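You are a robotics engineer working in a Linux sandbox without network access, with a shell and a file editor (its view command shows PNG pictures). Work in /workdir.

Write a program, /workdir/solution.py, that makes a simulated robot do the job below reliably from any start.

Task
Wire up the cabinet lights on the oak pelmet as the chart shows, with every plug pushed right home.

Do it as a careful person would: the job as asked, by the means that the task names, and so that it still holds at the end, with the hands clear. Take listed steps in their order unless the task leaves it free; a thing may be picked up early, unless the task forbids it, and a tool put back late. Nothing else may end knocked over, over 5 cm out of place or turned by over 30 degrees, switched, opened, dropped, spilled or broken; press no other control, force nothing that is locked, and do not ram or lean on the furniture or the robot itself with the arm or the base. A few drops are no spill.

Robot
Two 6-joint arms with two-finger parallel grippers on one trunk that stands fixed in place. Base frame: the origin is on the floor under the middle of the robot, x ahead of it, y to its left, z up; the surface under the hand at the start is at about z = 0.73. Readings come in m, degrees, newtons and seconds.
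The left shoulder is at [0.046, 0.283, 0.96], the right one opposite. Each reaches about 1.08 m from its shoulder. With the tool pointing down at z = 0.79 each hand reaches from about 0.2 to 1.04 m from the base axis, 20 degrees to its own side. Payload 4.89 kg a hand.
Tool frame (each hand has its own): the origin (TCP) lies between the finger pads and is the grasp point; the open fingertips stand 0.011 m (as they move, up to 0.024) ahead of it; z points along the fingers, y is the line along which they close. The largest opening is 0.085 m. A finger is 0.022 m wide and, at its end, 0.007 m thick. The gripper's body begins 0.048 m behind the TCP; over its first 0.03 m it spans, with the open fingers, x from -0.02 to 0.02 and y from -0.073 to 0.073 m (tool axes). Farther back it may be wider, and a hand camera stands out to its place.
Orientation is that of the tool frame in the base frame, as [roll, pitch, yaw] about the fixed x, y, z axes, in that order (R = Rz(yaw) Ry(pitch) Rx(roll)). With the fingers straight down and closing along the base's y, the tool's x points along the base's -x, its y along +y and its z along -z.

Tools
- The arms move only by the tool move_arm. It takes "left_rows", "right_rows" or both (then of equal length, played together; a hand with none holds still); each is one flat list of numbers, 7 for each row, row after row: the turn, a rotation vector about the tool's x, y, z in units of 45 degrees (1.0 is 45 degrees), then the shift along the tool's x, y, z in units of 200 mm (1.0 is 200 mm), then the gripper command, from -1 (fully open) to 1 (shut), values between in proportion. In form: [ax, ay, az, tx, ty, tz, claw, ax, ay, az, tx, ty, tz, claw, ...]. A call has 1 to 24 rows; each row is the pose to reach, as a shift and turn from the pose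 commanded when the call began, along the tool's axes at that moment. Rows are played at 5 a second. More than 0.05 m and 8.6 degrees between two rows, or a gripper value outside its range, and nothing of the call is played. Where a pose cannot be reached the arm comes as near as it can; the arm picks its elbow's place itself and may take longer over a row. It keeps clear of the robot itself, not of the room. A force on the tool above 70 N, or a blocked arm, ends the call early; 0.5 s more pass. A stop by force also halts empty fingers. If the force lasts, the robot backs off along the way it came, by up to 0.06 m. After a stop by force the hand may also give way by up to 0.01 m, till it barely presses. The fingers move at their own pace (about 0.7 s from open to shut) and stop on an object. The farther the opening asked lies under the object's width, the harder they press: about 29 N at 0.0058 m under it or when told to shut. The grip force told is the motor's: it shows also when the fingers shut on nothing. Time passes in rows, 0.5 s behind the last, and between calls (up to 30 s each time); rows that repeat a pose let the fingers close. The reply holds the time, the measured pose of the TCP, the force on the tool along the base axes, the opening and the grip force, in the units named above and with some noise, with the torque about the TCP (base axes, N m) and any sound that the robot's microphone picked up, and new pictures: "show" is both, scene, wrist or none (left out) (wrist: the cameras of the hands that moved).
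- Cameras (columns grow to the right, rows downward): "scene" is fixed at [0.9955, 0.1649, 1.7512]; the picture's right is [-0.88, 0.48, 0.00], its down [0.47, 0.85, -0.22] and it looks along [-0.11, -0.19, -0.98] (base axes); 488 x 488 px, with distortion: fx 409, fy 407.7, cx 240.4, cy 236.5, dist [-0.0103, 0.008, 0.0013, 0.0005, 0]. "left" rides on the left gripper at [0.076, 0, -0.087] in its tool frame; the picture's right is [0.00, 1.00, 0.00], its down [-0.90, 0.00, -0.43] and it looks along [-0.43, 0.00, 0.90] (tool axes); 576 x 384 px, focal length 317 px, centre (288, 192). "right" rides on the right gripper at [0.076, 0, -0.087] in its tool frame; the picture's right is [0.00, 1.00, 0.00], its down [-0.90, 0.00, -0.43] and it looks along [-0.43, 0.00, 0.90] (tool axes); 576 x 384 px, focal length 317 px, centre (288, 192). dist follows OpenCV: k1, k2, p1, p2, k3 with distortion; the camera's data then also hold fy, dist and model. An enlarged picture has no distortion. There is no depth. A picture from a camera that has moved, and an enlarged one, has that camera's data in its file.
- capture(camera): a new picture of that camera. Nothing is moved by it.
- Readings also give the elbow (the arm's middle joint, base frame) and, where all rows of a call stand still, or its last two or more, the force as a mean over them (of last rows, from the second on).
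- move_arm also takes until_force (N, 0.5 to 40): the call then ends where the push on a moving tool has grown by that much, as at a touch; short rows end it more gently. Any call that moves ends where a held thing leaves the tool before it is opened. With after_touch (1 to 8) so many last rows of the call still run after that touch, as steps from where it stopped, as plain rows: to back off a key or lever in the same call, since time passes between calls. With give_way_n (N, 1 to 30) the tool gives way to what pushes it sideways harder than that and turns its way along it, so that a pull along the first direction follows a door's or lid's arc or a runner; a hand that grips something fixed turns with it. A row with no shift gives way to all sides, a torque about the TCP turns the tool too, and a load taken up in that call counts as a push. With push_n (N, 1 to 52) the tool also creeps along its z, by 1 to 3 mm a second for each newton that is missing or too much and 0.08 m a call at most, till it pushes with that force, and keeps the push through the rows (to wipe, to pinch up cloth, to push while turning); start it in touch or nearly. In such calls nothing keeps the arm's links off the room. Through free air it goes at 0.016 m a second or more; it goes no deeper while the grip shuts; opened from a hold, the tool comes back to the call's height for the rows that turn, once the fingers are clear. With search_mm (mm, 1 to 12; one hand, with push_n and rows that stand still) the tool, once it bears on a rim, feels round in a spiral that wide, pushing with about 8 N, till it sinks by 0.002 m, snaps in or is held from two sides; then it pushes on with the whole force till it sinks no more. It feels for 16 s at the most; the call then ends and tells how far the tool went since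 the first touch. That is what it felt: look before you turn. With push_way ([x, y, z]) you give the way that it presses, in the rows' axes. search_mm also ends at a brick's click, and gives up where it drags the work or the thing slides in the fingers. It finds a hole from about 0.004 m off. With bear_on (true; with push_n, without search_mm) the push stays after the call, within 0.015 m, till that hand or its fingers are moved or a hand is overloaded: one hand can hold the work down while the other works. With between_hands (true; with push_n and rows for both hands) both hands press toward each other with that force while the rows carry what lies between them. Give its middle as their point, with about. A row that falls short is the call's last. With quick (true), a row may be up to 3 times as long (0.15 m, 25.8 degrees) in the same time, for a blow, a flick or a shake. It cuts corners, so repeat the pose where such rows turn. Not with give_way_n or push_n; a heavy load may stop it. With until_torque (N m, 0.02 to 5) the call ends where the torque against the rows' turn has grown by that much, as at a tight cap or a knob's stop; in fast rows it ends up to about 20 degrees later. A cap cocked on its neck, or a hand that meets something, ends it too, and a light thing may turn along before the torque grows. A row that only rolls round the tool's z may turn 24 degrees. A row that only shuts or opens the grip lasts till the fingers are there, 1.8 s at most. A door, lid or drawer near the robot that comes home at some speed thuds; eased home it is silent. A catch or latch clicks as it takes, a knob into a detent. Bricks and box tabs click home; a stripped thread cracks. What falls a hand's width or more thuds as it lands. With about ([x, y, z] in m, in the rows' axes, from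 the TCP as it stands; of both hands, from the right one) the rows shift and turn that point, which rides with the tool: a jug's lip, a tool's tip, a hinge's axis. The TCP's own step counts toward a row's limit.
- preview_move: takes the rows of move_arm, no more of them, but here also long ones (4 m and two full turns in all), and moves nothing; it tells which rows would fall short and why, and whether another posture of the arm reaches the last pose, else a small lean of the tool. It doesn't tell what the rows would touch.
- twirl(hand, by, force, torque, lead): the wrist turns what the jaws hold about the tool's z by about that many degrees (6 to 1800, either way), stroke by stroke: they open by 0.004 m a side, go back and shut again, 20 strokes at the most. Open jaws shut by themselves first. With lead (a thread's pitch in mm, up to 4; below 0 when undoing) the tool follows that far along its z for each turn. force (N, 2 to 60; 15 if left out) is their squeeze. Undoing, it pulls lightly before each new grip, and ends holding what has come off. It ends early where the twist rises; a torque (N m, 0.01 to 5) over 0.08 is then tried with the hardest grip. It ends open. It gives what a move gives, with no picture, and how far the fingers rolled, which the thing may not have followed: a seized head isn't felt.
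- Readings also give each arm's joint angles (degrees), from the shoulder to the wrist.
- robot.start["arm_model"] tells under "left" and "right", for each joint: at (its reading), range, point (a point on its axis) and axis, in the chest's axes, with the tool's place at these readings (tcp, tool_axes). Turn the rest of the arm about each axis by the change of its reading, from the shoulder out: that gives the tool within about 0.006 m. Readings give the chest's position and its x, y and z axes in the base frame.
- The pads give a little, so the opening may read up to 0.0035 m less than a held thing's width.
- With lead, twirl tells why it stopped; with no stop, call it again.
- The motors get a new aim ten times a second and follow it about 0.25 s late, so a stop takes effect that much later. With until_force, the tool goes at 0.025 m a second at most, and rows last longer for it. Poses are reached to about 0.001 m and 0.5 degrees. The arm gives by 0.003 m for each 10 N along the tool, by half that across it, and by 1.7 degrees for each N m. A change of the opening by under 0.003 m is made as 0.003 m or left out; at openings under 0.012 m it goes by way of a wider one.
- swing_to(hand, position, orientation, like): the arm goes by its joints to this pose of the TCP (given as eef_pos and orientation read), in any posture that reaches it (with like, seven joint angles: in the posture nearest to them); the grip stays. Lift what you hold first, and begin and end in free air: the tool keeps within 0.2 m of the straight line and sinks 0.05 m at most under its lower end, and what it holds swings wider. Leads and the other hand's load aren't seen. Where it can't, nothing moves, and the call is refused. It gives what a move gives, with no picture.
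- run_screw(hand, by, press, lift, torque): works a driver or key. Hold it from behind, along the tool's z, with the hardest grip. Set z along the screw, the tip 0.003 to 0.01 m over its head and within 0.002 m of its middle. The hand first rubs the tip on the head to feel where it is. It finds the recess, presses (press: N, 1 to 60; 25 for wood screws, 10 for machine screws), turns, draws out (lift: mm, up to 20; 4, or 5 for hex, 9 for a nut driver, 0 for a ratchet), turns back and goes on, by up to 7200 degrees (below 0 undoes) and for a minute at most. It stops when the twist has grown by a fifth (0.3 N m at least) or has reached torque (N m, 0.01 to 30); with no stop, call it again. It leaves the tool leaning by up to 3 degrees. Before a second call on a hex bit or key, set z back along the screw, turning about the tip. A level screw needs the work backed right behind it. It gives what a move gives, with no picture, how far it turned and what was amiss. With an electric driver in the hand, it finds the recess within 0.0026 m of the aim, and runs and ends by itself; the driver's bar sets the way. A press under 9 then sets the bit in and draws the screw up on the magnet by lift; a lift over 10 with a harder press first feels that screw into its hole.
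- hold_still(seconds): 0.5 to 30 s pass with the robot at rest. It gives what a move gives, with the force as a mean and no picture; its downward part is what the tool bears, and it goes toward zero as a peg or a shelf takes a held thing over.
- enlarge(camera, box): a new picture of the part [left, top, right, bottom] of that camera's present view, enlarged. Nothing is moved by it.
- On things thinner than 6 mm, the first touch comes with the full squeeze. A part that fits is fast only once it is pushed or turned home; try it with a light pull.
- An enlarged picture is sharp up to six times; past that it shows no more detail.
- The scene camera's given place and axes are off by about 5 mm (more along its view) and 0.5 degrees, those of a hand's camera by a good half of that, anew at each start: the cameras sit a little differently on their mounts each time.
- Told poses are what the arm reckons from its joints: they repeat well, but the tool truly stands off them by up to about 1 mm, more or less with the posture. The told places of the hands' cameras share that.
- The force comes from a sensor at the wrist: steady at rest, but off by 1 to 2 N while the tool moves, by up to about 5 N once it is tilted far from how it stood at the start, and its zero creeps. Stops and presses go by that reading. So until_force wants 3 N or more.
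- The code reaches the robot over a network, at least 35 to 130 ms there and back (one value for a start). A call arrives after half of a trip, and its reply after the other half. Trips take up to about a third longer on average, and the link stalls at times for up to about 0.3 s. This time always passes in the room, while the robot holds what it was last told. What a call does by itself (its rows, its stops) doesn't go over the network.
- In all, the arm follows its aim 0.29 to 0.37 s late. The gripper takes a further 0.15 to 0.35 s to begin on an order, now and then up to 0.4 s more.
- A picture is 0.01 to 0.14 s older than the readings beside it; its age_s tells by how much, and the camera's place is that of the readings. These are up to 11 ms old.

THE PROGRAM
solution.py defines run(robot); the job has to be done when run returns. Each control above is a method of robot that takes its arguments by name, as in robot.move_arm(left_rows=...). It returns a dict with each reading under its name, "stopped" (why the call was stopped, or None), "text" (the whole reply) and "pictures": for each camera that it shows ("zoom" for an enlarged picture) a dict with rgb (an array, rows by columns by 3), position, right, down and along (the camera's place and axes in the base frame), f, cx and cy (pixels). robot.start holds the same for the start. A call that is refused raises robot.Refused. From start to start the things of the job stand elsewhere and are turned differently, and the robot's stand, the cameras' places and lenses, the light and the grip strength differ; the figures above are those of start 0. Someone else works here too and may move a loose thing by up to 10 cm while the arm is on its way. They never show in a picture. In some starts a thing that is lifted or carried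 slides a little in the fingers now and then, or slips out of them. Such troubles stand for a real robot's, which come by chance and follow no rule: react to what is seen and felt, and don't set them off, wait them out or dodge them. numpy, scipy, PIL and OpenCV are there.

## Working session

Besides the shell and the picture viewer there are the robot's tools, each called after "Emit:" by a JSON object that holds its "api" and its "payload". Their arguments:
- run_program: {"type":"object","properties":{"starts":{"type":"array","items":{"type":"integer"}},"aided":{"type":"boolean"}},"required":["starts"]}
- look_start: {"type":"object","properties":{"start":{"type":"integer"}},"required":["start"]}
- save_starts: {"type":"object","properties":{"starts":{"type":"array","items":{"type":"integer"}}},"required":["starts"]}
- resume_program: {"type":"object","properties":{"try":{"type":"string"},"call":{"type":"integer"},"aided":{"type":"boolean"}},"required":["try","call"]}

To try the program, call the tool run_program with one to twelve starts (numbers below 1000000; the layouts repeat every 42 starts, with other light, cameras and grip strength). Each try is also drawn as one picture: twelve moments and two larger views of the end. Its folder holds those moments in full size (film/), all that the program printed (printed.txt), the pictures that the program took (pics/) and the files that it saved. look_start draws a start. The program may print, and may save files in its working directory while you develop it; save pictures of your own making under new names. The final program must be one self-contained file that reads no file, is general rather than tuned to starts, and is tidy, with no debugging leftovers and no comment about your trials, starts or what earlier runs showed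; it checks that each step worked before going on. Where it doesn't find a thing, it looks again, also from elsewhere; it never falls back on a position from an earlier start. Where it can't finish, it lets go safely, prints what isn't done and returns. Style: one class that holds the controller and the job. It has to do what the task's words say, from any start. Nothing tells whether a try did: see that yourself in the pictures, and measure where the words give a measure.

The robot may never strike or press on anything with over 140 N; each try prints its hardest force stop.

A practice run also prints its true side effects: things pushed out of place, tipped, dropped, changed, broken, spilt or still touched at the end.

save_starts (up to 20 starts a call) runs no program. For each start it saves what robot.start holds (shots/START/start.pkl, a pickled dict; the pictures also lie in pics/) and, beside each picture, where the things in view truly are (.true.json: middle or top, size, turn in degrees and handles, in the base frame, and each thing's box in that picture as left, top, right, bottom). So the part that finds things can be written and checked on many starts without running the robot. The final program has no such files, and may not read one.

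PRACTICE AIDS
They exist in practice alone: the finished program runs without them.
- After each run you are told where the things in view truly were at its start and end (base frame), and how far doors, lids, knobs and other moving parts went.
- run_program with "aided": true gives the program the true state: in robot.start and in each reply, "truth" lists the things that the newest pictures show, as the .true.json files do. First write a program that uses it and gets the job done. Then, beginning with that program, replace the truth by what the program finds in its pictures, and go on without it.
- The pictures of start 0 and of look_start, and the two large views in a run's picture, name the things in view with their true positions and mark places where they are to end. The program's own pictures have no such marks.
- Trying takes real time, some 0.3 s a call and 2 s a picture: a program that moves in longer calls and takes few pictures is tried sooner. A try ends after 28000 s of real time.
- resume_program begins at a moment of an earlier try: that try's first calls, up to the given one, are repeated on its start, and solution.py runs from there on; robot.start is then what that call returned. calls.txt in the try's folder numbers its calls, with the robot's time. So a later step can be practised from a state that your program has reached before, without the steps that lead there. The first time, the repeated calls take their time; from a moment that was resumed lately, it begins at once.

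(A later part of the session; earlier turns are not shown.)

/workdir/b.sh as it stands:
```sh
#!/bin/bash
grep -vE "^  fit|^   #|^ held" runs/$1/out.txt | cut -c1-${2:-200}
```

```bash
cd /workdir && ./b.sh 012_start4 170 | grep -vE "^  seen red" | sed -n '1,100p'
```

```text
survey 0 right call 98 t 71.5 []
  seen white (121,176,74)>1:197 (111,216,74)>0:197 (113,41,-85)>3:196 (117,84,-85)>2:196 (16,131,94)>5:196 (14,89,94)>4:196
TAKE red [-107.   78.] -> 2 right 2.0 True
 took 1.9 True [ 6.2 -0.  19.5] [180.    0.3   0. ] 0.0124
 push [-5.  -0.5 -0.1] [0.8 0.5 0.4] False [-0.2 -0.4 -0.2] [0.9 1.  0.4] True
survey 1 right call 122 t 122.9 [2]
  seen white (110,216,74)>1:234 (121,175,74)>0:234 (114,41,-85)>3:232 (117,84,-85)>2:232 (17,131,94)>5:232 (15,89,94)>4:232
TAKE red [-48.  88.] -> 3 right 0.5 True
 took 0.3 True [ 6.  -0.  19.4] [180.   -0.2   0. ] 0.0124
 push [-2.8 -0.4 -0.1] [0.  0.4 0. ] False [-0.7 -0.3  0.3] [ 0.   0.9 -0.1] True
survey 2 right call 146 t 167.5 [2, 3]
  seen white (111,216,74)>2:235 (113,42,-85)>3:235 (122,176,74)>0:235 (117,84,-85)>1:235 (16,131,94)>5:235 (14,89,94)>4:235
TAKE white [117.  84.] -> 8 right 4.9 True
 took 4.5 True [ 6.7 -0.  21.6] [180.   0.   0.] 0.0124
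 push [-5.4 -0.1  0.2] [-0.   0.4  0.3] False [-0.1  0.   0.6] [0.1 1.1 0.2] True
survey 3 right call 172 t 217.7 [2, 3, 8]
  seen white (110,216,74)>2:231 (114,41,-85)>5:223 (122,176,74)>0:231 (14,89,94)>4:223 (12,131,94)>3:223 S(208,13,0)>1:223
TAKE white [114.  42.] -> 4 right 9.5 True
 took 8.0 True [ 5.9 -0.  21.2] [180.   -0.2   0. ] 0.0129
 push [-0.5 -0.  -0.4] [0.1 0.7 0. ] True [-0.6 -0.  -0.1] [0.1 1.2 0. ] True
survey 4 right call 196 t 260.3 [2, 3, 4, 8]
  seen white (110,216,74)>3:237 (14,89,94)>2:237 (25,128,89)>1:237 (121,175,74)>0:237
TAKE white [15. 90.] -> 7 right 1.4 True
 took 1.5 True [ 5.7  0.  19.5] [180.   -0.1   0. ] 0.0124
 push [-0.6  0.1  0.5] [-0.1  0.7 -0.3] True [-0.6  0.2  0.8] [-0.2  1.2 -0.4] True
survey 5 right call 220 t 302.6 [2, 3, 4, 7, 8]
  seen white (110,216,74)>2:225 (56,123,89)>3:225 (121,176,74)>0:225 S(130,13,0)>1:225
TAKE white [ 57. 124.] -> 6 right 1.3 True
 took 0.9 True [ 6.1  0.  19.1] [180.    0.2   0. ] 0.0124
 push [-0.4  0.   1.4] [-0.3  0.6 -0.2] True [-0.4  0.1  1.6] [-0.4  1.1 -0.3] True
survey 6 right call 244 t 342.4 [2, 3, 4, 6, 7, 8]
  seen white (110,216,74)>1:inf (123,178,69)>0:inf
TAKE white [124. 179.] -> 9 left 2.1 True
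 took 1.9 True [ 5.9  0.  19.8] [180.   -0.3   0. ] 0.0124
NOSNAP [-3.5  0.1  0.8] [ 0.   1.  -0.3] False [-0.8  0.2  1.1] [-0.1  1.6 -0.2] False
 inspect 9 [-3.6  0.3 -0. ] [ 2.7  0.8 -0.2]
 push [-3.7 -0.2 -0.3] [-0.1  0.2  0. ] False [-0.5  0.2  0.3] [0.  0.9 0. ] True
 inspect 9 [-3.6  0.2  1.1] [ 2.5  1.3 -0.2]
NOSNAP [-3.8 -0.3  0.4] [-0.1 -0.2  0.2] False [-0.3 -0.1  1.2] [-0.1  0.8  0.3] False
 inspect 9 [-4.8  0.1  1.1] [ 2.4  1.3 -0. ]
NOSNAP [-4.7  0.4  0.6] [0.2 0.  0. ] False [0.1 0.2 1.5] [0.2 2.2 0. ] False
 inspect 9 [-3.9  0.6  0.4] [ 1.2  0.2 -0.9]
NOSNAP [-4.1  0.1  0.4] [ 0.3 -0.1  0.2] False [ 0.1 -0.   1. ] [0.3 2.2 0.4] False
PRINT Trying again: the plug does not go home.
survey 7 left call 327 t 498.1 [2, 3, 4, 6, 7, 8]
  seen white (110,216,69)>1:inf (300,16,0)>0:inf
TAKE white [301.  16.] -> 9 left 1.5 True
PRINT Trying again: the plug is not where it was seen.
survey 8 right call 339 t 512.5 [2, 3, 4, 6, 7, 8]
  seen white (111,216,69)>None:inf
TAKE white [111. 217.] -> 5 left 8.0 True
 took 6.3 True [ 6.2 -0.  22.2] [180.   -0.2   0. ] 0.0129
 push [-0.6  0.   0.7] [ 0.1  0.6 -0.2] True [-0.6 -0.   0.9] [ 0.2  1.2 -0.1] True
survey 9 left call 364 t 554.1 [2, 3, 4, 5, 6, 7, 8]
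  seen white (294,16,0)>1:inf S(17,12,0)>0:inf
TAKE white [295.  17.] -> 9 left 1.5 True
 took 1.3 True [10.8  0.  18.9] [180.    0.1   0. ] 0.0124
PRINT Trying again: stopped in row 5 (left hand): the held thing left the tool; the commanded pose is now the measured one.
survey 10 left call 382 t 577.2 [2, 3, 4, 5, 6, 7, 8]
  seen white (289,16,0)>1:inf S(17,12,0)>0:inf
TAKE white [289.  16.] -> 9 left 1.5 True
 took 1.1 True [ 5.3 -0.  19.2] [180.   -0.3   0. ] 0.0124
PRINT Trying again: stopped in row 5 (left hand): the held thing left the tool; the commanded pose is now the measured one.
survey 11 left call 400 t 600.9 [2, 3, 4, 5, 6, 7, 8]
  seen white (302,16,-5)>1:inf S(17,12,0)>0:inf
TAKE white [302.  17.] -> 9 left 3.9 True
PRINT Trying again: the plug is not where it was seen.
survey 12 left call 411 t 611.8 [2, 3, 4, 5, 6, 7, 8]
  seen white (283,16,0)>1:inf S(17,12,0)>0:inf
TAKE white [283.  17.] -> 9 left 1.5 True
 took 1.2 True [ 6.2 -0.  19.2] [180.   -0.1   0. ] 0.0124
PRINT Trying again: stopped in row 6 (left hand): the held thing left the tool; the commanded pose is now the measured one.
survey 13 right call 431 t 640.1 [2, 3, 4, 5, 6, 7, 8]
  seen white (306,16,4)>1:inf S(16,13,0)>0:inf
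TAKE white [307.  17.] -> 9 left 3.9 True
PRINT Trying again: the plug is not where it was seen.
survey 14 left call 443 t 654.9 [2, 3, 4, 5, 6, 7, 8]
  seen white (296,16,-5)>1:inf S(17,12,0)>0:inf
TAKE red [-86. 271.] -> 0 right 20.0 False
 took 3.3 True [ 5.3  0.  21. ] [180.    0.3   0. ] 0.0124
 push [-0.6 -0.3 -0.5] [-0.3  1.   0.1] True [-0.6 -0.3 -0.2] [-0.3  1.6  0.1] True
survey 15 right call 468 t 696.9 [0, 2, 3, 4, 5, 6, 7, 8]
  seen white (303,16,0)>1:inf S(16,13,0)>0:inf
TAKE red [-103.  268.] -> 1 right 4.7 True
 took 4.5 True [ 6.2  0.  22.6] [180.   -9.8   0. ] 0.0124
NOSNAP [-4.7 -0.4  0.4] [-0.1  1.7 -0.2] False [-2.4 -0.1  2.3] [-0.3  4.3 -0.4] False
 inspect 1 [-4.   0.   2.4] [-0.9  5.8 -0.5]
 push [-4.4 -0.4  0.4] [-0.2  0.2  0.3] False [-0.3 -0.1  0.3] [-0.1  0.2  0.2] True
 inspect 1 [-0.  -0.2  0.4] [-2.3  0.3 -0.2]
survey 16 left call 511 t 781.7 [0, 1, 2, 3, 4, 5, 6, 7, 8]
  seen white (294,16,0)>1:inf S(17,12,0)>0:inf
TAKE white [295.  16.] -> 9 left 1.8 True
PRINT Trying again: the plug is not where it was seen.
survey 17 left call 521 t 790.0 [0, 1, 2, 3, 4, 5, 6, 7, 8]
  seen white (289,16,0)>1:inf S(17,12,0)>0:inf
TAKE white [289.  17.] -> 9 left 1.8 True
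 took 1.4 True [ 6.5 -0.  19.6] [180.   -0.2   0. ] 0.0124
PRINT Trying again: stopped in row 5 (left hand): the held thing left the tool; the commanded pose is now the measured one.
survey 18 left call 539 t 812.0 [0, 1, 2, 3, 4, 5, 6, 7, 8]
  seen white (300,16,0)>1:inf S(17,12,0)>0:inf
```

```bash
cd /workdir && wc -l src/*.py && cat src/00_head.py src/05_shapes.py
```

```text
  130 src/00_head.py
  133 src/05_shapes.py
  209 src/10_motion.py
  188 src/20_pelmet.py
  187 src/30_leads.py
  262 src/40_handling.py
  105 src/50_job.py
 1214 total
"""Wire up the cabinet lights: read the chart, then plug in each lead, one end after the other."""
import functools
import itertools
from types import SimpleNamespace as Record

import cv2
import numpy as np
from scipy import ndimage
from scipy.optimize import least_squares
from scipy.spatial import cKDTree
from scipy.spatial.transform import Rotation

HANDS = ("left", "right")
UP = np.array([0.0, 0.0, 1.0])
TABLE = 0.73  # about; measured once the sockets are found

# The hand (m).
FULL_OPENING = 0.085
FINGERTIP = 0.024  # ahead of the TCP when nearly shut
PAD = 0.011  # half a finger's width
CAMERA_PLACE = np.array([0.076, 0.0, -0.087])
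CAMERA_AXES = np.array([[0.0, -0.903, -0.43], [1.0, 0.0, 0.0], [0.0, -0.43, 0.903]])
CAMERA_SIZE = np.array([576, 384])
CAMERA_FOCUS = 317
CLEAR_SIGHT = np.array([-0.24, 0.0, 0.97])  # the middle of what the camera sees past the fingers
ARM_CLEARANCE = 0.078  # from a link's axis to the chart
ARM_GIVE = 0.0003  # for each newton

# The parts (m).
SOCKETS = 10
SOCKET_HEIGHT = 0.030
RING_RADIUS = 0.0095
UNIT_HEIGHT = 0.060
LAMP_RADIUS = 0.023
LAMP_SETBACK = 0.034
CHART_HEIGHT = 0.305
BODY = np.array([0.013, 0.006, 0.006])  # half sizes of a plug's body; x runs toward the pin
BODY_ROUNDING = 0.0015
BLOOM = 0.00022  # a bright plug looks this much wider on each side
BOOT_LENGTH = 0.010
PIN_LENGTH = {"red": 0.010, "white": 0.014}
PIN_RADIUS = {"red": 0.0025, "white": 0.0016}
CORD_LENGTH = {"red": 0.29, "white": 0.44}
CORD_RADIUS = 0.0018

PIXEL = 0.0005  # of rectified pictures (m)
CERTAIN = 20  # the margin in cost by which a pairing of plugs has to beat the next best


def unit(v):
    return v / np.linalg.norm(v, axis=-1, keepdims=True)


def turn(vector):
    """The rotation matrix of a rotation vector."""
    return Rotation.from_rotvec(vector).as_matrix()


def swing(a, b):
    """The shortest rotation vector that takes direction a to direction b."""
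    axis = np.cross(a, b)
    return axis * np.arctan2(np.linalg.norm(axis), a @ b) / (np.linalg.norm(axis) + 1e-12)


def heading(v):
    return np.arctan2(v[1], v[0])


def wrap(angle):
    return (angle + np.pi) % (2 * np.pi) - np.pi


def downward(yaw, pitch=0.0, roll=0.0):
    """Tool axes with the fingers down and x at this heading, then leant about its y and x."""
    return turn(yaw * UP) @ np.diag([1.0, -1.0, -1.0]) @ turn([roll, 0, 0]) @ turn([0, pitch, 0])


def project(view, points):
    local = (points - view.position) @ view.axes
    return local[..., :2] / np.maximum(local[..., 2:], 1e-3) * view.f + view.centre


def rays(view, pixels):
    flat = (pixels - view.centre) / view.f
    return unit(np.concatenate([flat, np.ones_like(flat[..., :1])], -1) @ view.axes.T)


def seen_at(view, points, height):
    """Where the lines of sight through these points meet a level plane."""
    sight = points - view.position
    return view.position + sight * (height - view.position[2]) / sight[..., 2:]


def remounted(view, mount):
    """The view with its camera turned by mount[:3] and shifted by mount[3:]."""
    return Record(**{**vars(view), "position": view.position + view.axes @ mount[3:],
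                     "axes": view.axes @ turn(mount[:3])})


def sample(image, pixels):
    return cv2.remap(image, pixels.astype(np.float32), None, cv2.INTER_LINEAR)


def sheet(origin, across, columns, along, rows, step=PIXEL):
    """A grid of points on a plane, to rectify a picture on."""
    a, b = np.meshgrid(np.arange(*columns, step), np.arange(*rows, step))
    return origin + a[..., None] * across + b[..., None] * along


def peaks(image, template, least):
    """Row, column and score of the places that look like the template, best first."""
    score = cv2.matchTemplate(image, template, cv2.TM_CCOEFF_NORMED)
    half = len(template) // 2
    found = np.argwhere((score > least) & (score == ndimage.maximum_filter(score, 2 * half)))
    return sorted(((i + half, j + half, score[i, j]) for i, j in found), key=lambda p: -p[2])


def is_blue(rgb):
    return rgb[..., 2] > 1.25 * rgb[..., 0].astype(np.float32) + 10


def whiteness(rgb):
    return rgb[..., 1:].astype(np.float32).mean(-1)


def redness(rgb):
    r, g, b = np.moveaxis(rgb.astype(np.float32), -1, 0)
    return 255 * (r - g - np.maximum(g - b, 0)) / (r + g + 20)


def box_corners(xs, ys, zs):
    return np.array(list(itertools.product(xs, ys, zs)))


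def finger_boxes(opening):
    """The corners of two boxes round the fingers, in the tool's frame."""
    tip = np.interp(opening, [0.03, FULL_OPENING], [FINGERTIP, 0.013])
    return [box_corners((-PAD, PAD), side * (opening / 2 + np.array([-0.001, 0.02])), (-0.02, tip)) for side in (-1, 1)]


@functools.cache
def plug_parts(colour):
    """Points whose convex hulls are a plug's body, boot and pin, and the start of its cord."""
    angle = np.linspace(0, 2 * np.pi, 24, endpoint=False)

    def lathe(*profile):
        return np.vstack([np.c_[np.full(24, x), r * np.cos(angle), r * np.sin(angle)] for x, r in profile])

    ball = BODY_ROUNDING * lathe(*zip(np.cos(angle[:13]), np.sin(angle[:13])))
    corners = box_corners(*np.outer(BODY - BODY_ROUNDING, [-1, 1]))
    tail, tip, radius = -BODY[0] - BOOT_LENGTH, BODY[0] + PIN_LENGTH[colour], PIN_RADIUS[colour]
    return {"body": np.vstack([corner + ball[(ball * corner > -1e-12).all(1)] for corner in corners]),
            "boot": lathe((-BODY[0], 0.004), (tail, 0.0023)),
            "pin": lathe((BODY[0], radius), (tip - 0.002, radius), (tip, radius - 0.0008)),
            "cord": lathe((tail, 0.0023), (tail - 0.004, 0.0023))}


def placed(points, pose):
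    return pose[0] + points @ pose[1].T


def compose(outer, inner):
    return placed(inner[0], outer), outer[1] @ inner[1]


def inverse(pose):
    return -pose[0] @ pose[1], pose[1].T


def squared(hold):
    """A plug's pose in the tool's frame once the pads have centred it and lie flat on its sides."""
    pin = unit(hold[1][:, 0] * [1, 0, 1])
    side = np.array([0, -np.sign(pin[0]), 0])
    return hold[0] * [1, 0, 1], np.transpose([pin, side, np.cross(pin, side)])


def hull(pixels):
    return cv2.convexHull(pixels.astype(np.float32), returnPoints=False).ravel()


def outside_by(pixels, cloud):
    """How far these pixels lie outside the convex hull of a cloud of pixels."""
    corners = cloud[hull(cloud)]
    normals = unit((np.roll(corners, -1, 0) - corners) @ [[0, -1], [1, 0]] + 1e-12)
    return (pixels @ normals.T - (corners * normals).sum(1)).max(1)


def outline(view, points, pose, spacing=0.0005):
    """Evenly spaced points of a convex part that lie on its outline, and the outward normals there."""
    pixels = project(view, placed(points, pose))
    order = hull(pixels)
    order = np.r_[order, order[0]]
    run = np.r_[0, np.cumsum(np.linalg.norm(np.diff(pixels[order], axis=0), axis=1))]
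    at = np.arange(0, run[-1], spacing * view.f / np.linalg.norm(pose[0] - view.position))
    rim = np.transpose([np.interp(at, run, column) for column in points[order].T])
    sides = np.diff(pixels[order], axis=0)[np.searchsorted(run, at, "right") - 1]
    return rim, unit(sides @ [[0, -1], [1, 0]])


def plug_edges(view, colour, pose, reach):
    """For points on the plug's outline: the nearest strong edge in the picture, and its weight."""
    parts = plug_parts(colour)
    scale = view.f / np.linalg.norm(pose[0] - view.position)
    offsets = np.linspace(-1.5 * reach, 1.5 * reach, 61)
    step = offsets[1] - offsets[0]
    found = []
    for name in ("body", "boot"):
        rim, normals = outline(view, parts[name], pose)
        pixels = project(view, placed(rim, pose))
        keep = ((pixels > 4) & (pixels < np.array(view.rgb.shape[1::-1]) - 5)).all(1)
        for other in set(parts) - {name}:
            keep &= outside_by(pixels, project(view, placed(parts[other], pose))) > 0.0007 * scale
        behind = placed(rim, compose(inverse(view.tool), pose))[:, 0] < PAD + 0.001
        for finger in finger_boxes(view.opening):
            keep &= ~behind | (outside_by(pixels, project(view, placed(finger, view.tool))) > 0.0003 * scale)
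        if not keep.any():
            continue
        rim, normals, pixels = rim[keep], normals[keep], pixels[keep] + normals[keep] * BLOOM * scale
        rgb = sample(view.rgb.astype(np.float32), pixels[:, None] + normals[:, None] * offsets[:, None] * scale)
        tone = rgb[..., 0] - rgb[..., 1] if colour == "red" else whiteness(rgb)
        slope = -ndimage.gaussian_filter1d(tone, max(0.00012, 0.7 / scale) / step, order=1)
        summit = slope * (slope == ndimage.maximum_filter1d(slope, 5))
        best = (summit * np.exp(-0.5 * (offsets / reach) ** 2)).argmax(1)
        weight = np.clip(slope[np.arange(len(best)), best] / step / 40000, 0, 1)
        found.append((rim, normals / scale, pixels + normals * offsets[best, None] * scale, weight))
    return [np.concatenate(column) for column in zip(*found)]


def fit_plug(views, colour, guess, freedom, reach=0.002):
    """Fit a plug's outline to pictures. freedom: how far it may shift (mm) and turn (degrees) on its
    own axes. Returns its pose, and how much of its sides or of its ends (the lesser) lies on clear edges."""
    units = np.multiply(freedom, [0.001] * 3 + [np.pi / 180] * 3)

    def pose(x):
        return compose(guess, (x[:3] * units[:3], turn(x[3:6] * units[3:])))

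    def errors(x):
        return np.concatenate([((project(view, placed(rim, pose(x))) - edge) * normals).sum(1) + BLOOM * (1 + swell / 4)
                               for (view, (rim, normals, edge, _)), swell in zip(edges, x[6:])])

    x = np.zeros(6 + len(views))
    for near in (reach, 0.7 * reach, 0.001, 0.0007):
        edges = [(view, found) for view in views if (found := plug_edges(view, colour, pose(x), near))]
        if not edges:
            return guess, 0.0
        rim, _, _, weight = map(np.concatenate, zip(*(found for _, found in edges)))
        x = least_squares(lambda x: np.r_[weight * np.arctan(errors(x) / (0.5 * near)), x], x).x
    clear = (abs(errors(x)) < 0.0005) & (weight > 0.4)
    at_end = abs(abs(rim[:, 0]) - BODY[0]) < 0.0005
    return pose(x), min(clear[part].sum() / (part.sum() + 1) for part in (at_end, ~at_end))


def gripper_clearance(points, pose, opening):
    """The least distance from these points to the fingers, their linkage and the hand's camera."""
    x, y, z = ((points - pose[0]) @ pose[1]).T
    up = FINGERTIP - z
    thick = np.interp(up, [0.025, 0.035, 0.039, 0.09, 0.1], [PAD, 0.014, 0.02, 0.02, 0.045])
    wide = opening / 2 + np.interp(up, [0.012, 0.03, 0.045, 0.056, 0.09], [0.008, 0.018, 0.032, 0.037, 0.058])
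    fingers = np.maximum.reduce([abs(x) - thick, abs(y) - wide, -up])
    camera = np.maximum.reduce([abs(x - 0.07) - 0.03, abs(y) - 0.03, 0.09 - up])
    return np.minimum(fingers, camera).min(initial=1.0)
```

```bash
cd /workdir && cat src/10_motion.py
```

```text
class Wiring:
    """The controller and the job. A step that can't be done raises RuntimeError."""

    def __init__(self, robot):
        self.robot = robot
        self.state = robot.start
        self.arms = {hand: self.measure_arm(hand) for hand in HANDS}
        self.opening = dict.fromkeys(HANDS, FULL_OPENING)
        self.mount = {hand: np.zeros(6) for hand in HANDS}  # how each camera truly sits
        self.parked = set()
        self.table = TABLE
        self.origin = self.along = self.out = None  # the pelmet: foot of the sockets' face, its axes
        self.ridge = None  # the chart's top edge: a point and a direction
        self.sockets = {}  # as each arm reckons them, from the driver to the last lamp
        self.leads = []  # as the chart shows them
        self.seated = {}  # socket -> colour of the plug in it
        self.pairs = {colour: [] for colour in CORD_LENGTH}  # where each lead's two plugs were last
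        self.handled = []  # where plugs were reached for
        self.snapped = False

    # ---------------------------------------------------------------- the arms

    def measure_arm(self, hand):
        model = self.state["arm_model"][hand]
        points, normal = np.array(model["point"]), unit(np.array(model["axis"][1]))

        def length(a, b):
            return np.linalg.norm(np.cross(points[b] - points[a], normal))

        tool = np.linalg.norm(points[6] - model["tcp"]) + abs((points[5] - points[6]) @ model["axis"][6])
        return Record(base=points[0] + self.state["chest position"], offsets=(points - points[0]) @ normal,
                      upper=length(1, 3), fore=length(3, 4), tool=tool, limits=np.radians(model["range"]),
                      wrist=abs((points[6] - points[5]) @ model["axis"][5]))

    def posture(self, hand, position, axes):
        """The arm's links and angles at a pose of the tool; None if that is too far away."""
        arm = self.arms[hand]
        centre = position - arm.tool * axes[:, 2] - arm.base
        pan = heading(centre) - np.arcsin(arm.offsets[5] / max(np.hypot(*centre[:2]), 0.2))
        ahead, normal, _ = turn(pan * UP).T
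        link = unit(np.cross(axes[:, 2], normal))
        wrist = centre - arm.wrist * link
        r, h = wrist @ ahead, wrist[2]
        cosine = (r * r + h * h - arm.upper ** 2 - arm.fore ** 2) / (2 * arm.upper * arm.fore)
        if abs(cosine) > 1:
            return None
        bend = np.arccos(cosine)
        rise = np.arctan2(h, r) + np.arctan2(arm.fore * np.sin(bend), arm.upper + arm.fore * cosine)
        elbow = arm.upper * (np.cos(rise) * ahead + np.sin(rise) * UP)
        links = np.vstack([np.linspace(0, elbow, 30) + arm.offsets[1] * normal,
                           np.linspace(elbow, r * ahead + h * UP, 30)]) + arm.base
        return Record(pan=pan, bend=bend, links=links, twist=np.arctan2(-link @ axes[:, 1], -link @ axes[:, 0]))

    def reachable(self, hand, position, axes, spare=1.0):
        """Whether the arm gets there, clear of the chart and with some of its range to spare."""
        posture = self.posture(hand, position, axes)
        if posture is None or posture.bend < np.radians(10 + 8 * spare):
            return False
        if abs(posture.twist) > self.arms[hand].limits[6, 1] - np.radians(1 + 3 * spare):
            return False
        if self.ridge is None:
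            return True
        gaps = np.linalg.norm(np.cross(posture.links - self.ridge[0], self.ridge[1]), axis=1)
        return gaps.min() > ARM_CLEARANCE - 0.008 * (1 - spare)

    def pose(self, hand):
        axes = Rotation.from_euler("xyz", self.state[hand + "_orientation"], degrees=True).as_matrix()
        return np.array(self.state[hand + "_eef_pos"]), axes

    def force(self, hand):
        return np.array(self.state[hand + "_force"])

    def play(self, hand, poses, **options):
        """Run through these poses, one a row. Returns why the arm stopped early, or None."""
        self.parked.discard(hand)
        position, axes = self.pose(hand)
        claw = 1 - 2 * self.opening[hand] / FULL_OPENING
        for first in range(0, len(poses), 24):
            batch = poses[first:first + 24]
            rows = [[*Rotation.from_matrix(axes.T @ a).as_rotvec(degrees=True) / 45,
                     *axes.T @ (p - position) / 0.2, claw] for p, a in batch]
            try:
                self.state = self.robot.move_arm(**{hand + "_rows": np.ravel(rows).tolist()}, **options)
            except self.robot.Refused as refusal:
                raise RuntimeError(refusal) from refusal
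            self.snapped |= "snap" in str(self.state.get("heard"))
            if self.state["stopped"]:
                break
            position, axes = batch[-1]
        return self.state["stopped"]

    def yaw(self, hand, position, axes):
        """The tool's heading, counted within the range that the wrist can turn through."""
        posture = self.posture(hand, position, axes)
        near = np.pi + (posture.pan + posture.twist if posture else 0)
        return near + wrap(heading(turn(swing(axes[:, 2], -UP)) @ axes[:, 0]) - near)

    def line(self, hand, start, end, step):
        """Poses from start to end, turning the way that the wrist's range allows."""
        a, b = (np.r_[pose[0], swing(-UP, pose[1][:, 2]), self.yaw(hand, *pose)] for pose in (start, end))
        count = int(max(np.linalg.norm((b - a)[:3]) / step, np.linalg.norm((b - a)[3:]) / np.radians(7.5))) + 1
        return [(x[:3], turn(x[3:6]) @ downward(x[6])) for x in np.linspace(a, b, count + 1)[1:]]

    def move(self, hand, *goals, step=0.045, rest=1, **options):
        """Go through the goals in straight lines. Only a stop that was asked for is returned."""
        stations = [self.pose(hand), *goals]
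        poses = [pose for a, b in zip(stations, goals) for pose in self.line(hand, a, b, step)]
        if not all(self.reachable(hand, *pose, spare=0) for pose in poses[1:] + poses[-1:]):
            raise RuntimeError(f"the {hand} arm has no clear way")
        stopped = self.play(hand, poses + poses[-1:] * rest, **options)
        if stopped and not options:
            raise RuntimeError(stopped)
        return stopped

    def shift(self, hand, by, **options):
        position, axes = self.pose(hand)
        return self.move(hand, (position + by, axes), **options)

    def travel(self, hand, position, axes, **options):
        """Bring a hand to a pose, by way of a nearer place if the straight line is out of reach."""
        start, end = self.pose(hand), (position, axes)
        middle = self.line(hand, start, end, 0.01)
        place, attitude = middle[len(middle) // 2]
        inward = unit((self.arms[hand].base - place) * [1, 1, 0])
        for detour in (0.0, 0.03, 0.06, 0.12):
            via = (place + detour * (inward + 0.3 * UP), attitude)
            way = self.line(hand, start, via, 0.02) + self.line(hand, via, end, 0.02)
            if all(self.reachable(hand, *pose, spare=0.2) for pose in way):
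                break
        return self.move(hand, via, end, **options)

    def set_fingers(self, hand, opening):
        self.opening[hand] = opening
        self.play(hand, [self.pose(hand)] * 2)
        return self.state[hand + "_opening"]

    def park(self, hand):
        if hand not in self.parked:
            if self.pose(hand)[0][2] < self.table + 0.12:
                self.shift(hand, 0.08 * UP, rest=0)
            side = np.sign(self.arms[hand].base[1])
            self.travel(hand, np.array([0.45, 0.47 * side, self.table + 0.40]), downward(np.pi), rest=0)
            self.parked.add(hand)

    def use(self, hand):
        """Make room for this hand."""
        self.park(HANDS[hand == "left"])

    def hands_for(self, point):
        """Both hands, the nearer one first."""
        return sorted(HANDS, key=lambda hand: np.linalg.norm(self.arms[hand].base - point))

    # ---------------------------------------------------------------- the cameras

    def picture(self, hand, box=None):
        reply = self.robot.enlarge(camera=hand, box=box) if box else self.robot.capture(camera=hand)
        shot = next(iter(reply["pictures"].values()))
        axes = Rotation.from_matrix(np.transpose([shot["right"], shot["down"], shot["along"]])).as_matrix()
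        view = Record(rgb=np.asarray(shot["rgb"], np.uint8), position=np.array(shot["position"]), axes=axes,
                      f=shot["f"], centre=np.array([shot["cx"], shot["cy"]]) - 0.5,
                      tool=self.pose(hand), opening=self.state[hand + "_opening"])
        return remounted(view, self.mount[hand])

    def mosaic(self, hand, zoom, rows, top=0):
        """A band across the hand camera's view, put together from enlarged pictures."""
        whole = self.picture(hand).rgb
        height, width = whole.shape[0] // zoom, whole.shape[1] // zoom
        tiles = []
        for y, x in itertools.product(range(top, top + rows * height, height), range(0, zoom * width, width)):
            tile = self.picture(hand, [x, y, x + width, y + height])
            small = cv2.resize(tile.rgb, (width, height), interpolation=cv2.INTER_AREA)
            gain = np.median((whole[y:y + height, x:x + width] + 1.0) / (small + 1.0), (0, 1))
            tile.rgb = np.clip(tile.rgb * gain, 0, 255).astype(np.uint8)  # each has its own exposure
            tiles.append(tile)
        rgb = np.vstack([np.hstack([tile.rgb for tile in tiles[i:i + zoom]]) for i in range(0, len(tiles), zoom)])
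        return Record(**{**vars(tiles[0]), "rgb": rgb})

    def close_up(self, hand, point, zoom):
        """An enlarged picture round this point."""
        x, y, z = (placed(point, inverse(self.pose(hand))) - CAMERA_PLACE) @ CAMERA_AXES
        size = CAMERA_SIZE // zoom
        corner = np.clip(CAMERA_FOCUS * np.array([x, y]) / z + (CAMERA_SIZE - size) / 2, 0, CAMERA_SIZE - size)
        return self.picture(hand, np.r_[corner, corner + size].astype(int).tolist())

    @staticmethod
    def vantage(eye, target, yaw=np.pi):
        """The tool's pose that puts its camera at eye, with target in clear sight."""
        axes = downward(yaw)
        axes = turn(swing(axes @ CLEAR_SIGHT, unit(target - eye))) @ axes
        return eye - axes @ CAMERA_PLACE, axes

    def look_from(self, hand, poses):
        """Go to the first of these poses that the arm reaches; False if there is none."""
        for pose in poses:
            if self.reachable(hand, *pose, spare=1.5):
                self.use(hand)
                self.opening[hand] = FULL_OPENING
                self.travel(hand, *pose, rest=2)
                return True
        return False

    def spot(self, along, out, up=0.0):
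        """A point given along the pelmet, out from its face and up from the table."""
        return self.origin + along * self.along + out * self.out + up * UP

    def whereabouts(self, points):
        """How far points lie along the pelmet, and out from its face."""
        return (points - self.origin) @ self.along, (points - self.origin) @ self.out
```

```bash
cd /workdir && cat src/20_pelmet.py
```

```text
    # ---------------------------------------------------------------- the pelmet and its chart

    def find_pelmet(self):
        for x, y, hand in itertools.product((0.66, 0.5, 0.82), (0.12, 0.3), HANDS):
            target = np.array([x, y * np.sign(self.arms[hand].base[1]), self.table])
            eye = np.array([min(x, 0.62), target[1], self.table + 0.52])
            if self.look_from(hand, [self.vantage(eye, target)]) and self.spot_lamps(self.picture(hand), target):
                return
        raise RuntimeError("the pelmet was not found")

    def spot_lamps(self, view, middle):
        """Set the pelmet's frame from three bright discs in line with the blue distributor."""
        step = 0.001
        grid = sheet(middle + (UNIT_HEIGHT + 0.002) * UP, np.eye(3)[0], (-0.4, 0.4), np.eye(3)[1], (-0.5, 0.5), step)
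        rgb = sample(view.rgb, project(view, grid))
        disc = (np.hypot(*np.mgrid[-30:31, -30:31]) * step < LAMP_RADIUS).astype(np.float32)
        discs = [grid[i, j] for i, j, _ in peaks(rgb[..., 2].astype(np.float32), disc, 0.75)[:6]]
        for first, second, third in itertools.permutations(discs, 3):
            pitch = (third - first) / 2
            if np.linalg.norm(first + pitch - second) > 0.005 or not 0.06 < np.linalg.norm(pitch) < 0.11:
                continue
            along = unit(pitch)
            out = np.cross(along, UP)
            blue = grid[is_blue(rgb)] - first
            blue = blue[(abs(blue @ out) < LAMP_SETBACK) & (abs(blue @ along + 0.15) < 0.12)]
            if len(blue) * step ** 2 > 0.005:
                self.along, self.out = along, out
                self.origin = first + np.mean(np.percentile(blue @ along, [3, 97])) * along + LAMP_SETBACK * out
                self.origin[2] = self.table
                return True
        return False

    def rings(self, view):
        """The middles of the pale rings round the sockets, as seen on the pelmet's face."""
        grid = sheet(self.spot(0, 0, SOCKET_HEIGHT), self.along, (-0.4, 0.4), UP, (-0.03, 0.03))
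        grey = view.rgb.min(2).astype(np.float32)
        radius = np.hypot(*np.mgrid[-23:24, -23:24]) * PIXEL
        template = cv2.GaussianBlur(((radius < RING_RADIUS) & (radius > 0.0028)).astype(np.float32), (0, 0), 1.2)
        angle = np.linspace(0, 2 * np.pi, 48, endpoint=False)
        shape = np.c_[np.cos(angle), np.sin(angle), np.ones(48), np.cos(2 * angle), np.sin(2 * angle)]
        plane = np.array([self.along, UP])
        radii = RING_RADIUS + np.linspace(-0.0025, 0.0025, 101)
        spokes = (shape[:, :2] @ plane)[:, None] * radii[:, None]
        found = []
        for i, j, _ in peaks(sample(grey, project(view, grid)), template, 0.72):
            middle = grid[i, j]
            for _ in range(2):
                slope = ndimage.gaussian_filter1d(sample(grey, project(view, middle + spokes)), 6, order=1)
                edge = 1000 * (radii[slope.argmin(1)] - RING_RADIUS)
                fit = least_squares(lambda x: shape @ x - edge, np.zeros(5), loss="cauchy", f_scale=0.15)
                middle = middle + fit.x[:2] @ plane / 1000
            if np.percentile(abs(fit.fun), 80) < 0.35 and abs(fit.x[2]) < 1.0:
                found.append(middle)
        return found

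    def view_sockets(self, hand, distance):
        """Pictures of this hand's part of the pelmet from many sides, with the wrist turned many ways."""
        side = np.sign((self.arms[hand].base - self.origin) @ self.along)
        plans = []
        for along, degrees in ((0.19, -35), (0.0, -45), (0.08, -95), (0.08, 95), (0.0, 45), (0.19, 35)):
            yaw = heading(self.out) + np.radians(degrees)
            target = self.spot(0.03 + side * along, 0, SOCKET_HEIGHT)
            aside = (downward(yaw)[:, 0] @ self.along) * self.along * (0.3 if along > 0.1 else 0.85)
            poses = [self.vantage(target + distance * unit(out * self.out + UP + share * aside), target,
                                  yaw + change * np.sign(degrees))
                     for change in (0, 0.3, 0.6) for share in (1, 0.5, 0) for out in (1.1, 0.9, 0.7)]
            plans += [pose for pose in poses if self.reachable(hand, *pose, spare=1.5)][:1]
        plans.sort(key=lambda pose: self.posture(hand, *pose).twist)
        return [self.mosaic(hand, 2, 2) for pose in plans if self.look_from(hand, [pose])]

    def adjust(self, hand, views):
        """Find the camera's mounting together with the straight row of sockets that it saw."""
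        sightings = [Record(view=view, station=(point - self.origin) @ self.along, pixel=project(mounted, point))
                     for view in views for mounted in [remounted(view, self.mount[hand])]
                     for point in self.rings(mounted)]
        if len(sightings) < 12:
            return np.empty((0, 3))
        sightings.sort(key=lambda s: s.station)
        stations = np.array([s.station for s in sightings])
        labels = np.r_[0, np.cumsum(np.diff(stations) > 0.018)]
        guess = ndimage.median(stations, labels, np.unique(labels))

        def row(x):
            along = (guess + x[10:])[:, None]
            return self.spot(along, x[6] + x[7] * along, SOCKET_HEIGHT + x[8] + x[9] * along)

        def misfit(x):  # x in mrad and mm
            places = row(x / 1000)
            errors = [project(remounted(s.view, x[:6] / 1000), places[k]) - s.pixel for s, k in zip(sightings, labels)]
            return np.r_[np.ravel(errors) / 0.4, x[:6] / [5, 5, 5, 3, 3, 7]]

        fit = least_squares(misfit, np.zeros(10 + len(guess)), loss="soft_l1")
        agreeing = abs(fit.fun[:-6]).reshape(-1, 2).max(1) < 6
        self.mount[hand] = fit.x[:6] / 1000
        return row(fit.x / 1000)[np.bincount(labels, agreeing) > 1]

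    def find_sockets(self):
        views = {hand: [] for hand in HANDS}
        for distance in (0.23, 0.26, 0.21):
            for hand in sorted(HANDS, key=lambda hand: hand in self.parked):
                self.mount[hand] = np.zeros(6)
                views[hand] += self.view_sockets(hand, distance)
            for _ in range(2):
                complete = self.merge_sockets(*(self.adjust(hand, views[hand]) for hand in HANDS))
            if complete:
                return
        raise RuntimeError("the sockets were not found")

    def merge_sockets(self, left, right):
        """Give each arm the whole row, filling in from the other what it didn't see."""
        shared = np.linalg.norm(left[:, None] - right, axis=2) < 0.008
        if not shared.any() or len(left) + len(right) - shared.sum() != SOCKETS:
            return False
        offset = np.median((left[:, None] - right)[shared], 0)
        rows = np.vstack([left, right[~shared.any(0)] + offset]), np.vstack([right, left[~shared.any(1)] - offset])
        self.sockets = {hand: row[np.argsort(row @ self.along)] for hand, row in zip(HANDS, rows)}
        row = self.sockets["left"] - offset / 2
        self.along = unit((row[-3:] - row[:3]).sum(0) * [1, 1, 0])
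        self.out = np.cross(self.along, UP)
        self.origin = row.mean(0) + (self.origin - row.mean(0)) @ self.along * self.along - SOCKET_HEIGHT * UP
        self.table = self.origin[2]
        return True

    def read_chart(self):
        """The leads that the chart shows, as (colour, socket, socket). Also notes where it stands."""
        hand = min(HANDS, key=lambda hand: hand in self.parked)
        side = np.sign((self.arms[hand].base - self.origin) @ self.along)
        views = []
        for along in (0.12, 0.0, -0.07, 0.06, 0.19):
            eyes = [self.spot(0.02 + side * along, out, 0.47) for out in (0.03, -0.02, -0.07, -0.12, 0.1)]
            if self.look_from(hand, [self.vantage(eye, self.spot(0.02, -0.24, 0.13)) for eye in eyes]):
                views.append(self.mosaic(hand, 2, 2))
                grid = self.locate_chart(*views[-2:]) if len(views) > 1 else None
                leads = grid is not None and self.drawn_leads(sample(views[-1].rgb, project(views[-1], grid)))
                if leads:
                    return leads
        raise RuntimeError("the chart could not be read")

    def locate_chart(self, *views):
        """Triangulate the chart's print. Returns a grid over the sheet, top row first."""
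        sift = cv2.SIFT_create(2000)
        (marks_a, looks_a), (marks_b, looks_b) = (sift.detectAndCompute(view.rgb, None) for view in views)
        matches = cv2.BFMatcher(crossCheck=True).match(looks_a, looks_b)
        a = rays(views[0], np.array([marks_a[m.queryIdx].pt for m in matches]))
        b = rays(views[1], np.array([marks_b[m.trainIdx].pt for m in matches]))
        base, across = views[1].position - views[0].position, np.cross(a, b)
        depth = (np.cross(base, b) * across).sum(1) / (across ** 2).sum(1)
        points = views[0].position + a * depth[:, None] - self.origin
        along, out, up = points @ self.along, points @ self.out, points[:, 2]
        good = (abs(unit(across) @ base) < 0.0015) & (abs(along) < 0.3) & (abs(out + 0.3) < 0.18) & (up > 0.01)
        terms = np.c_[np.ones(len(up)), along, up][good]
        if len(terms) < 20:
            return None
        plane = [-0.17, 0, -0.5]
        for loss in ("soft_l1", "cauchy"):
            fit = least_squares(lambda x: terms @ x - out[good], plane, loss=loss, f_scale=0.003)
            plane = fit.x
        if np.sum(abs(fit.fun) < 0.005) < 15:
            return None
        level = unit(self.along + plane[1] * self.out)
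        slope = UP + plane[2] * self.out
        slope = unit(slope - level * (slope @ level))
        self.ridge = self.spot(0, plane[0]) + CHART_HEIGHT * slope, level
        return sheet(self.ridge[0], level, (-0.35, 0.35), -slope, (0, CHART_HEIGHT))

    @staticmethod
    def drawn_leads(rgb):
        """Follow the lines that hang from the chart's row of units, which is in the pelmet's order."""
        boxes = np.flatnonzero(is_blue(rgb).sum(1) * PIXEL > 0.07)
        if len(boxes) == 0 or boxes[-1] > len(rgb) - 100:
            return None
        rgb = rgb[boxes[-1] + 20:]
        grey = cv2.GaussianBlur(rgb[..., 1], (0, 0), 1)
        ink = abs(grey / (cv2.medianBlur(grey, 81) + 1.0) - 1) > 0.1
        ink = cv2.morphologyEx(ink.astype(np.uint8), cv2.MORPH_CLOSE, np.ones((13, 13), np.uint8))
        depth = ink.cumprod(0).sum(0)
        labels, count = ndimage.label(ndimage.binary_closing(depth > 40, iterations=4))
        drops = [np.flatnonzero(labels == k + 1) for k in range(count)]
        drops = [(int(columns.mean()), int(np.median(depth[columns]))) for columns in drops if 5 < len(columns) < 25]
        lines = [(a, b) for (a, deep_a), (b, deep_b) in itertools.combinations(drops, 2)
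                 if abs(deep_a - deep_b) < 12
                 and ink[np.linspace(deep_a, deep_b, b - a).astype(int) - 6, np.arange(a, b)].mean() > 0.9]
        ends = sorted(itertools.chain(*lines))
        if len(set(ends)) != SOCKETS or len(ends) != SOCKETS:
            return None
        return [("red" if redness(rgb[:30, a]).mean() > 55 else "white", ends.index(a), ends.index(b))
                for a, b in lines]
```

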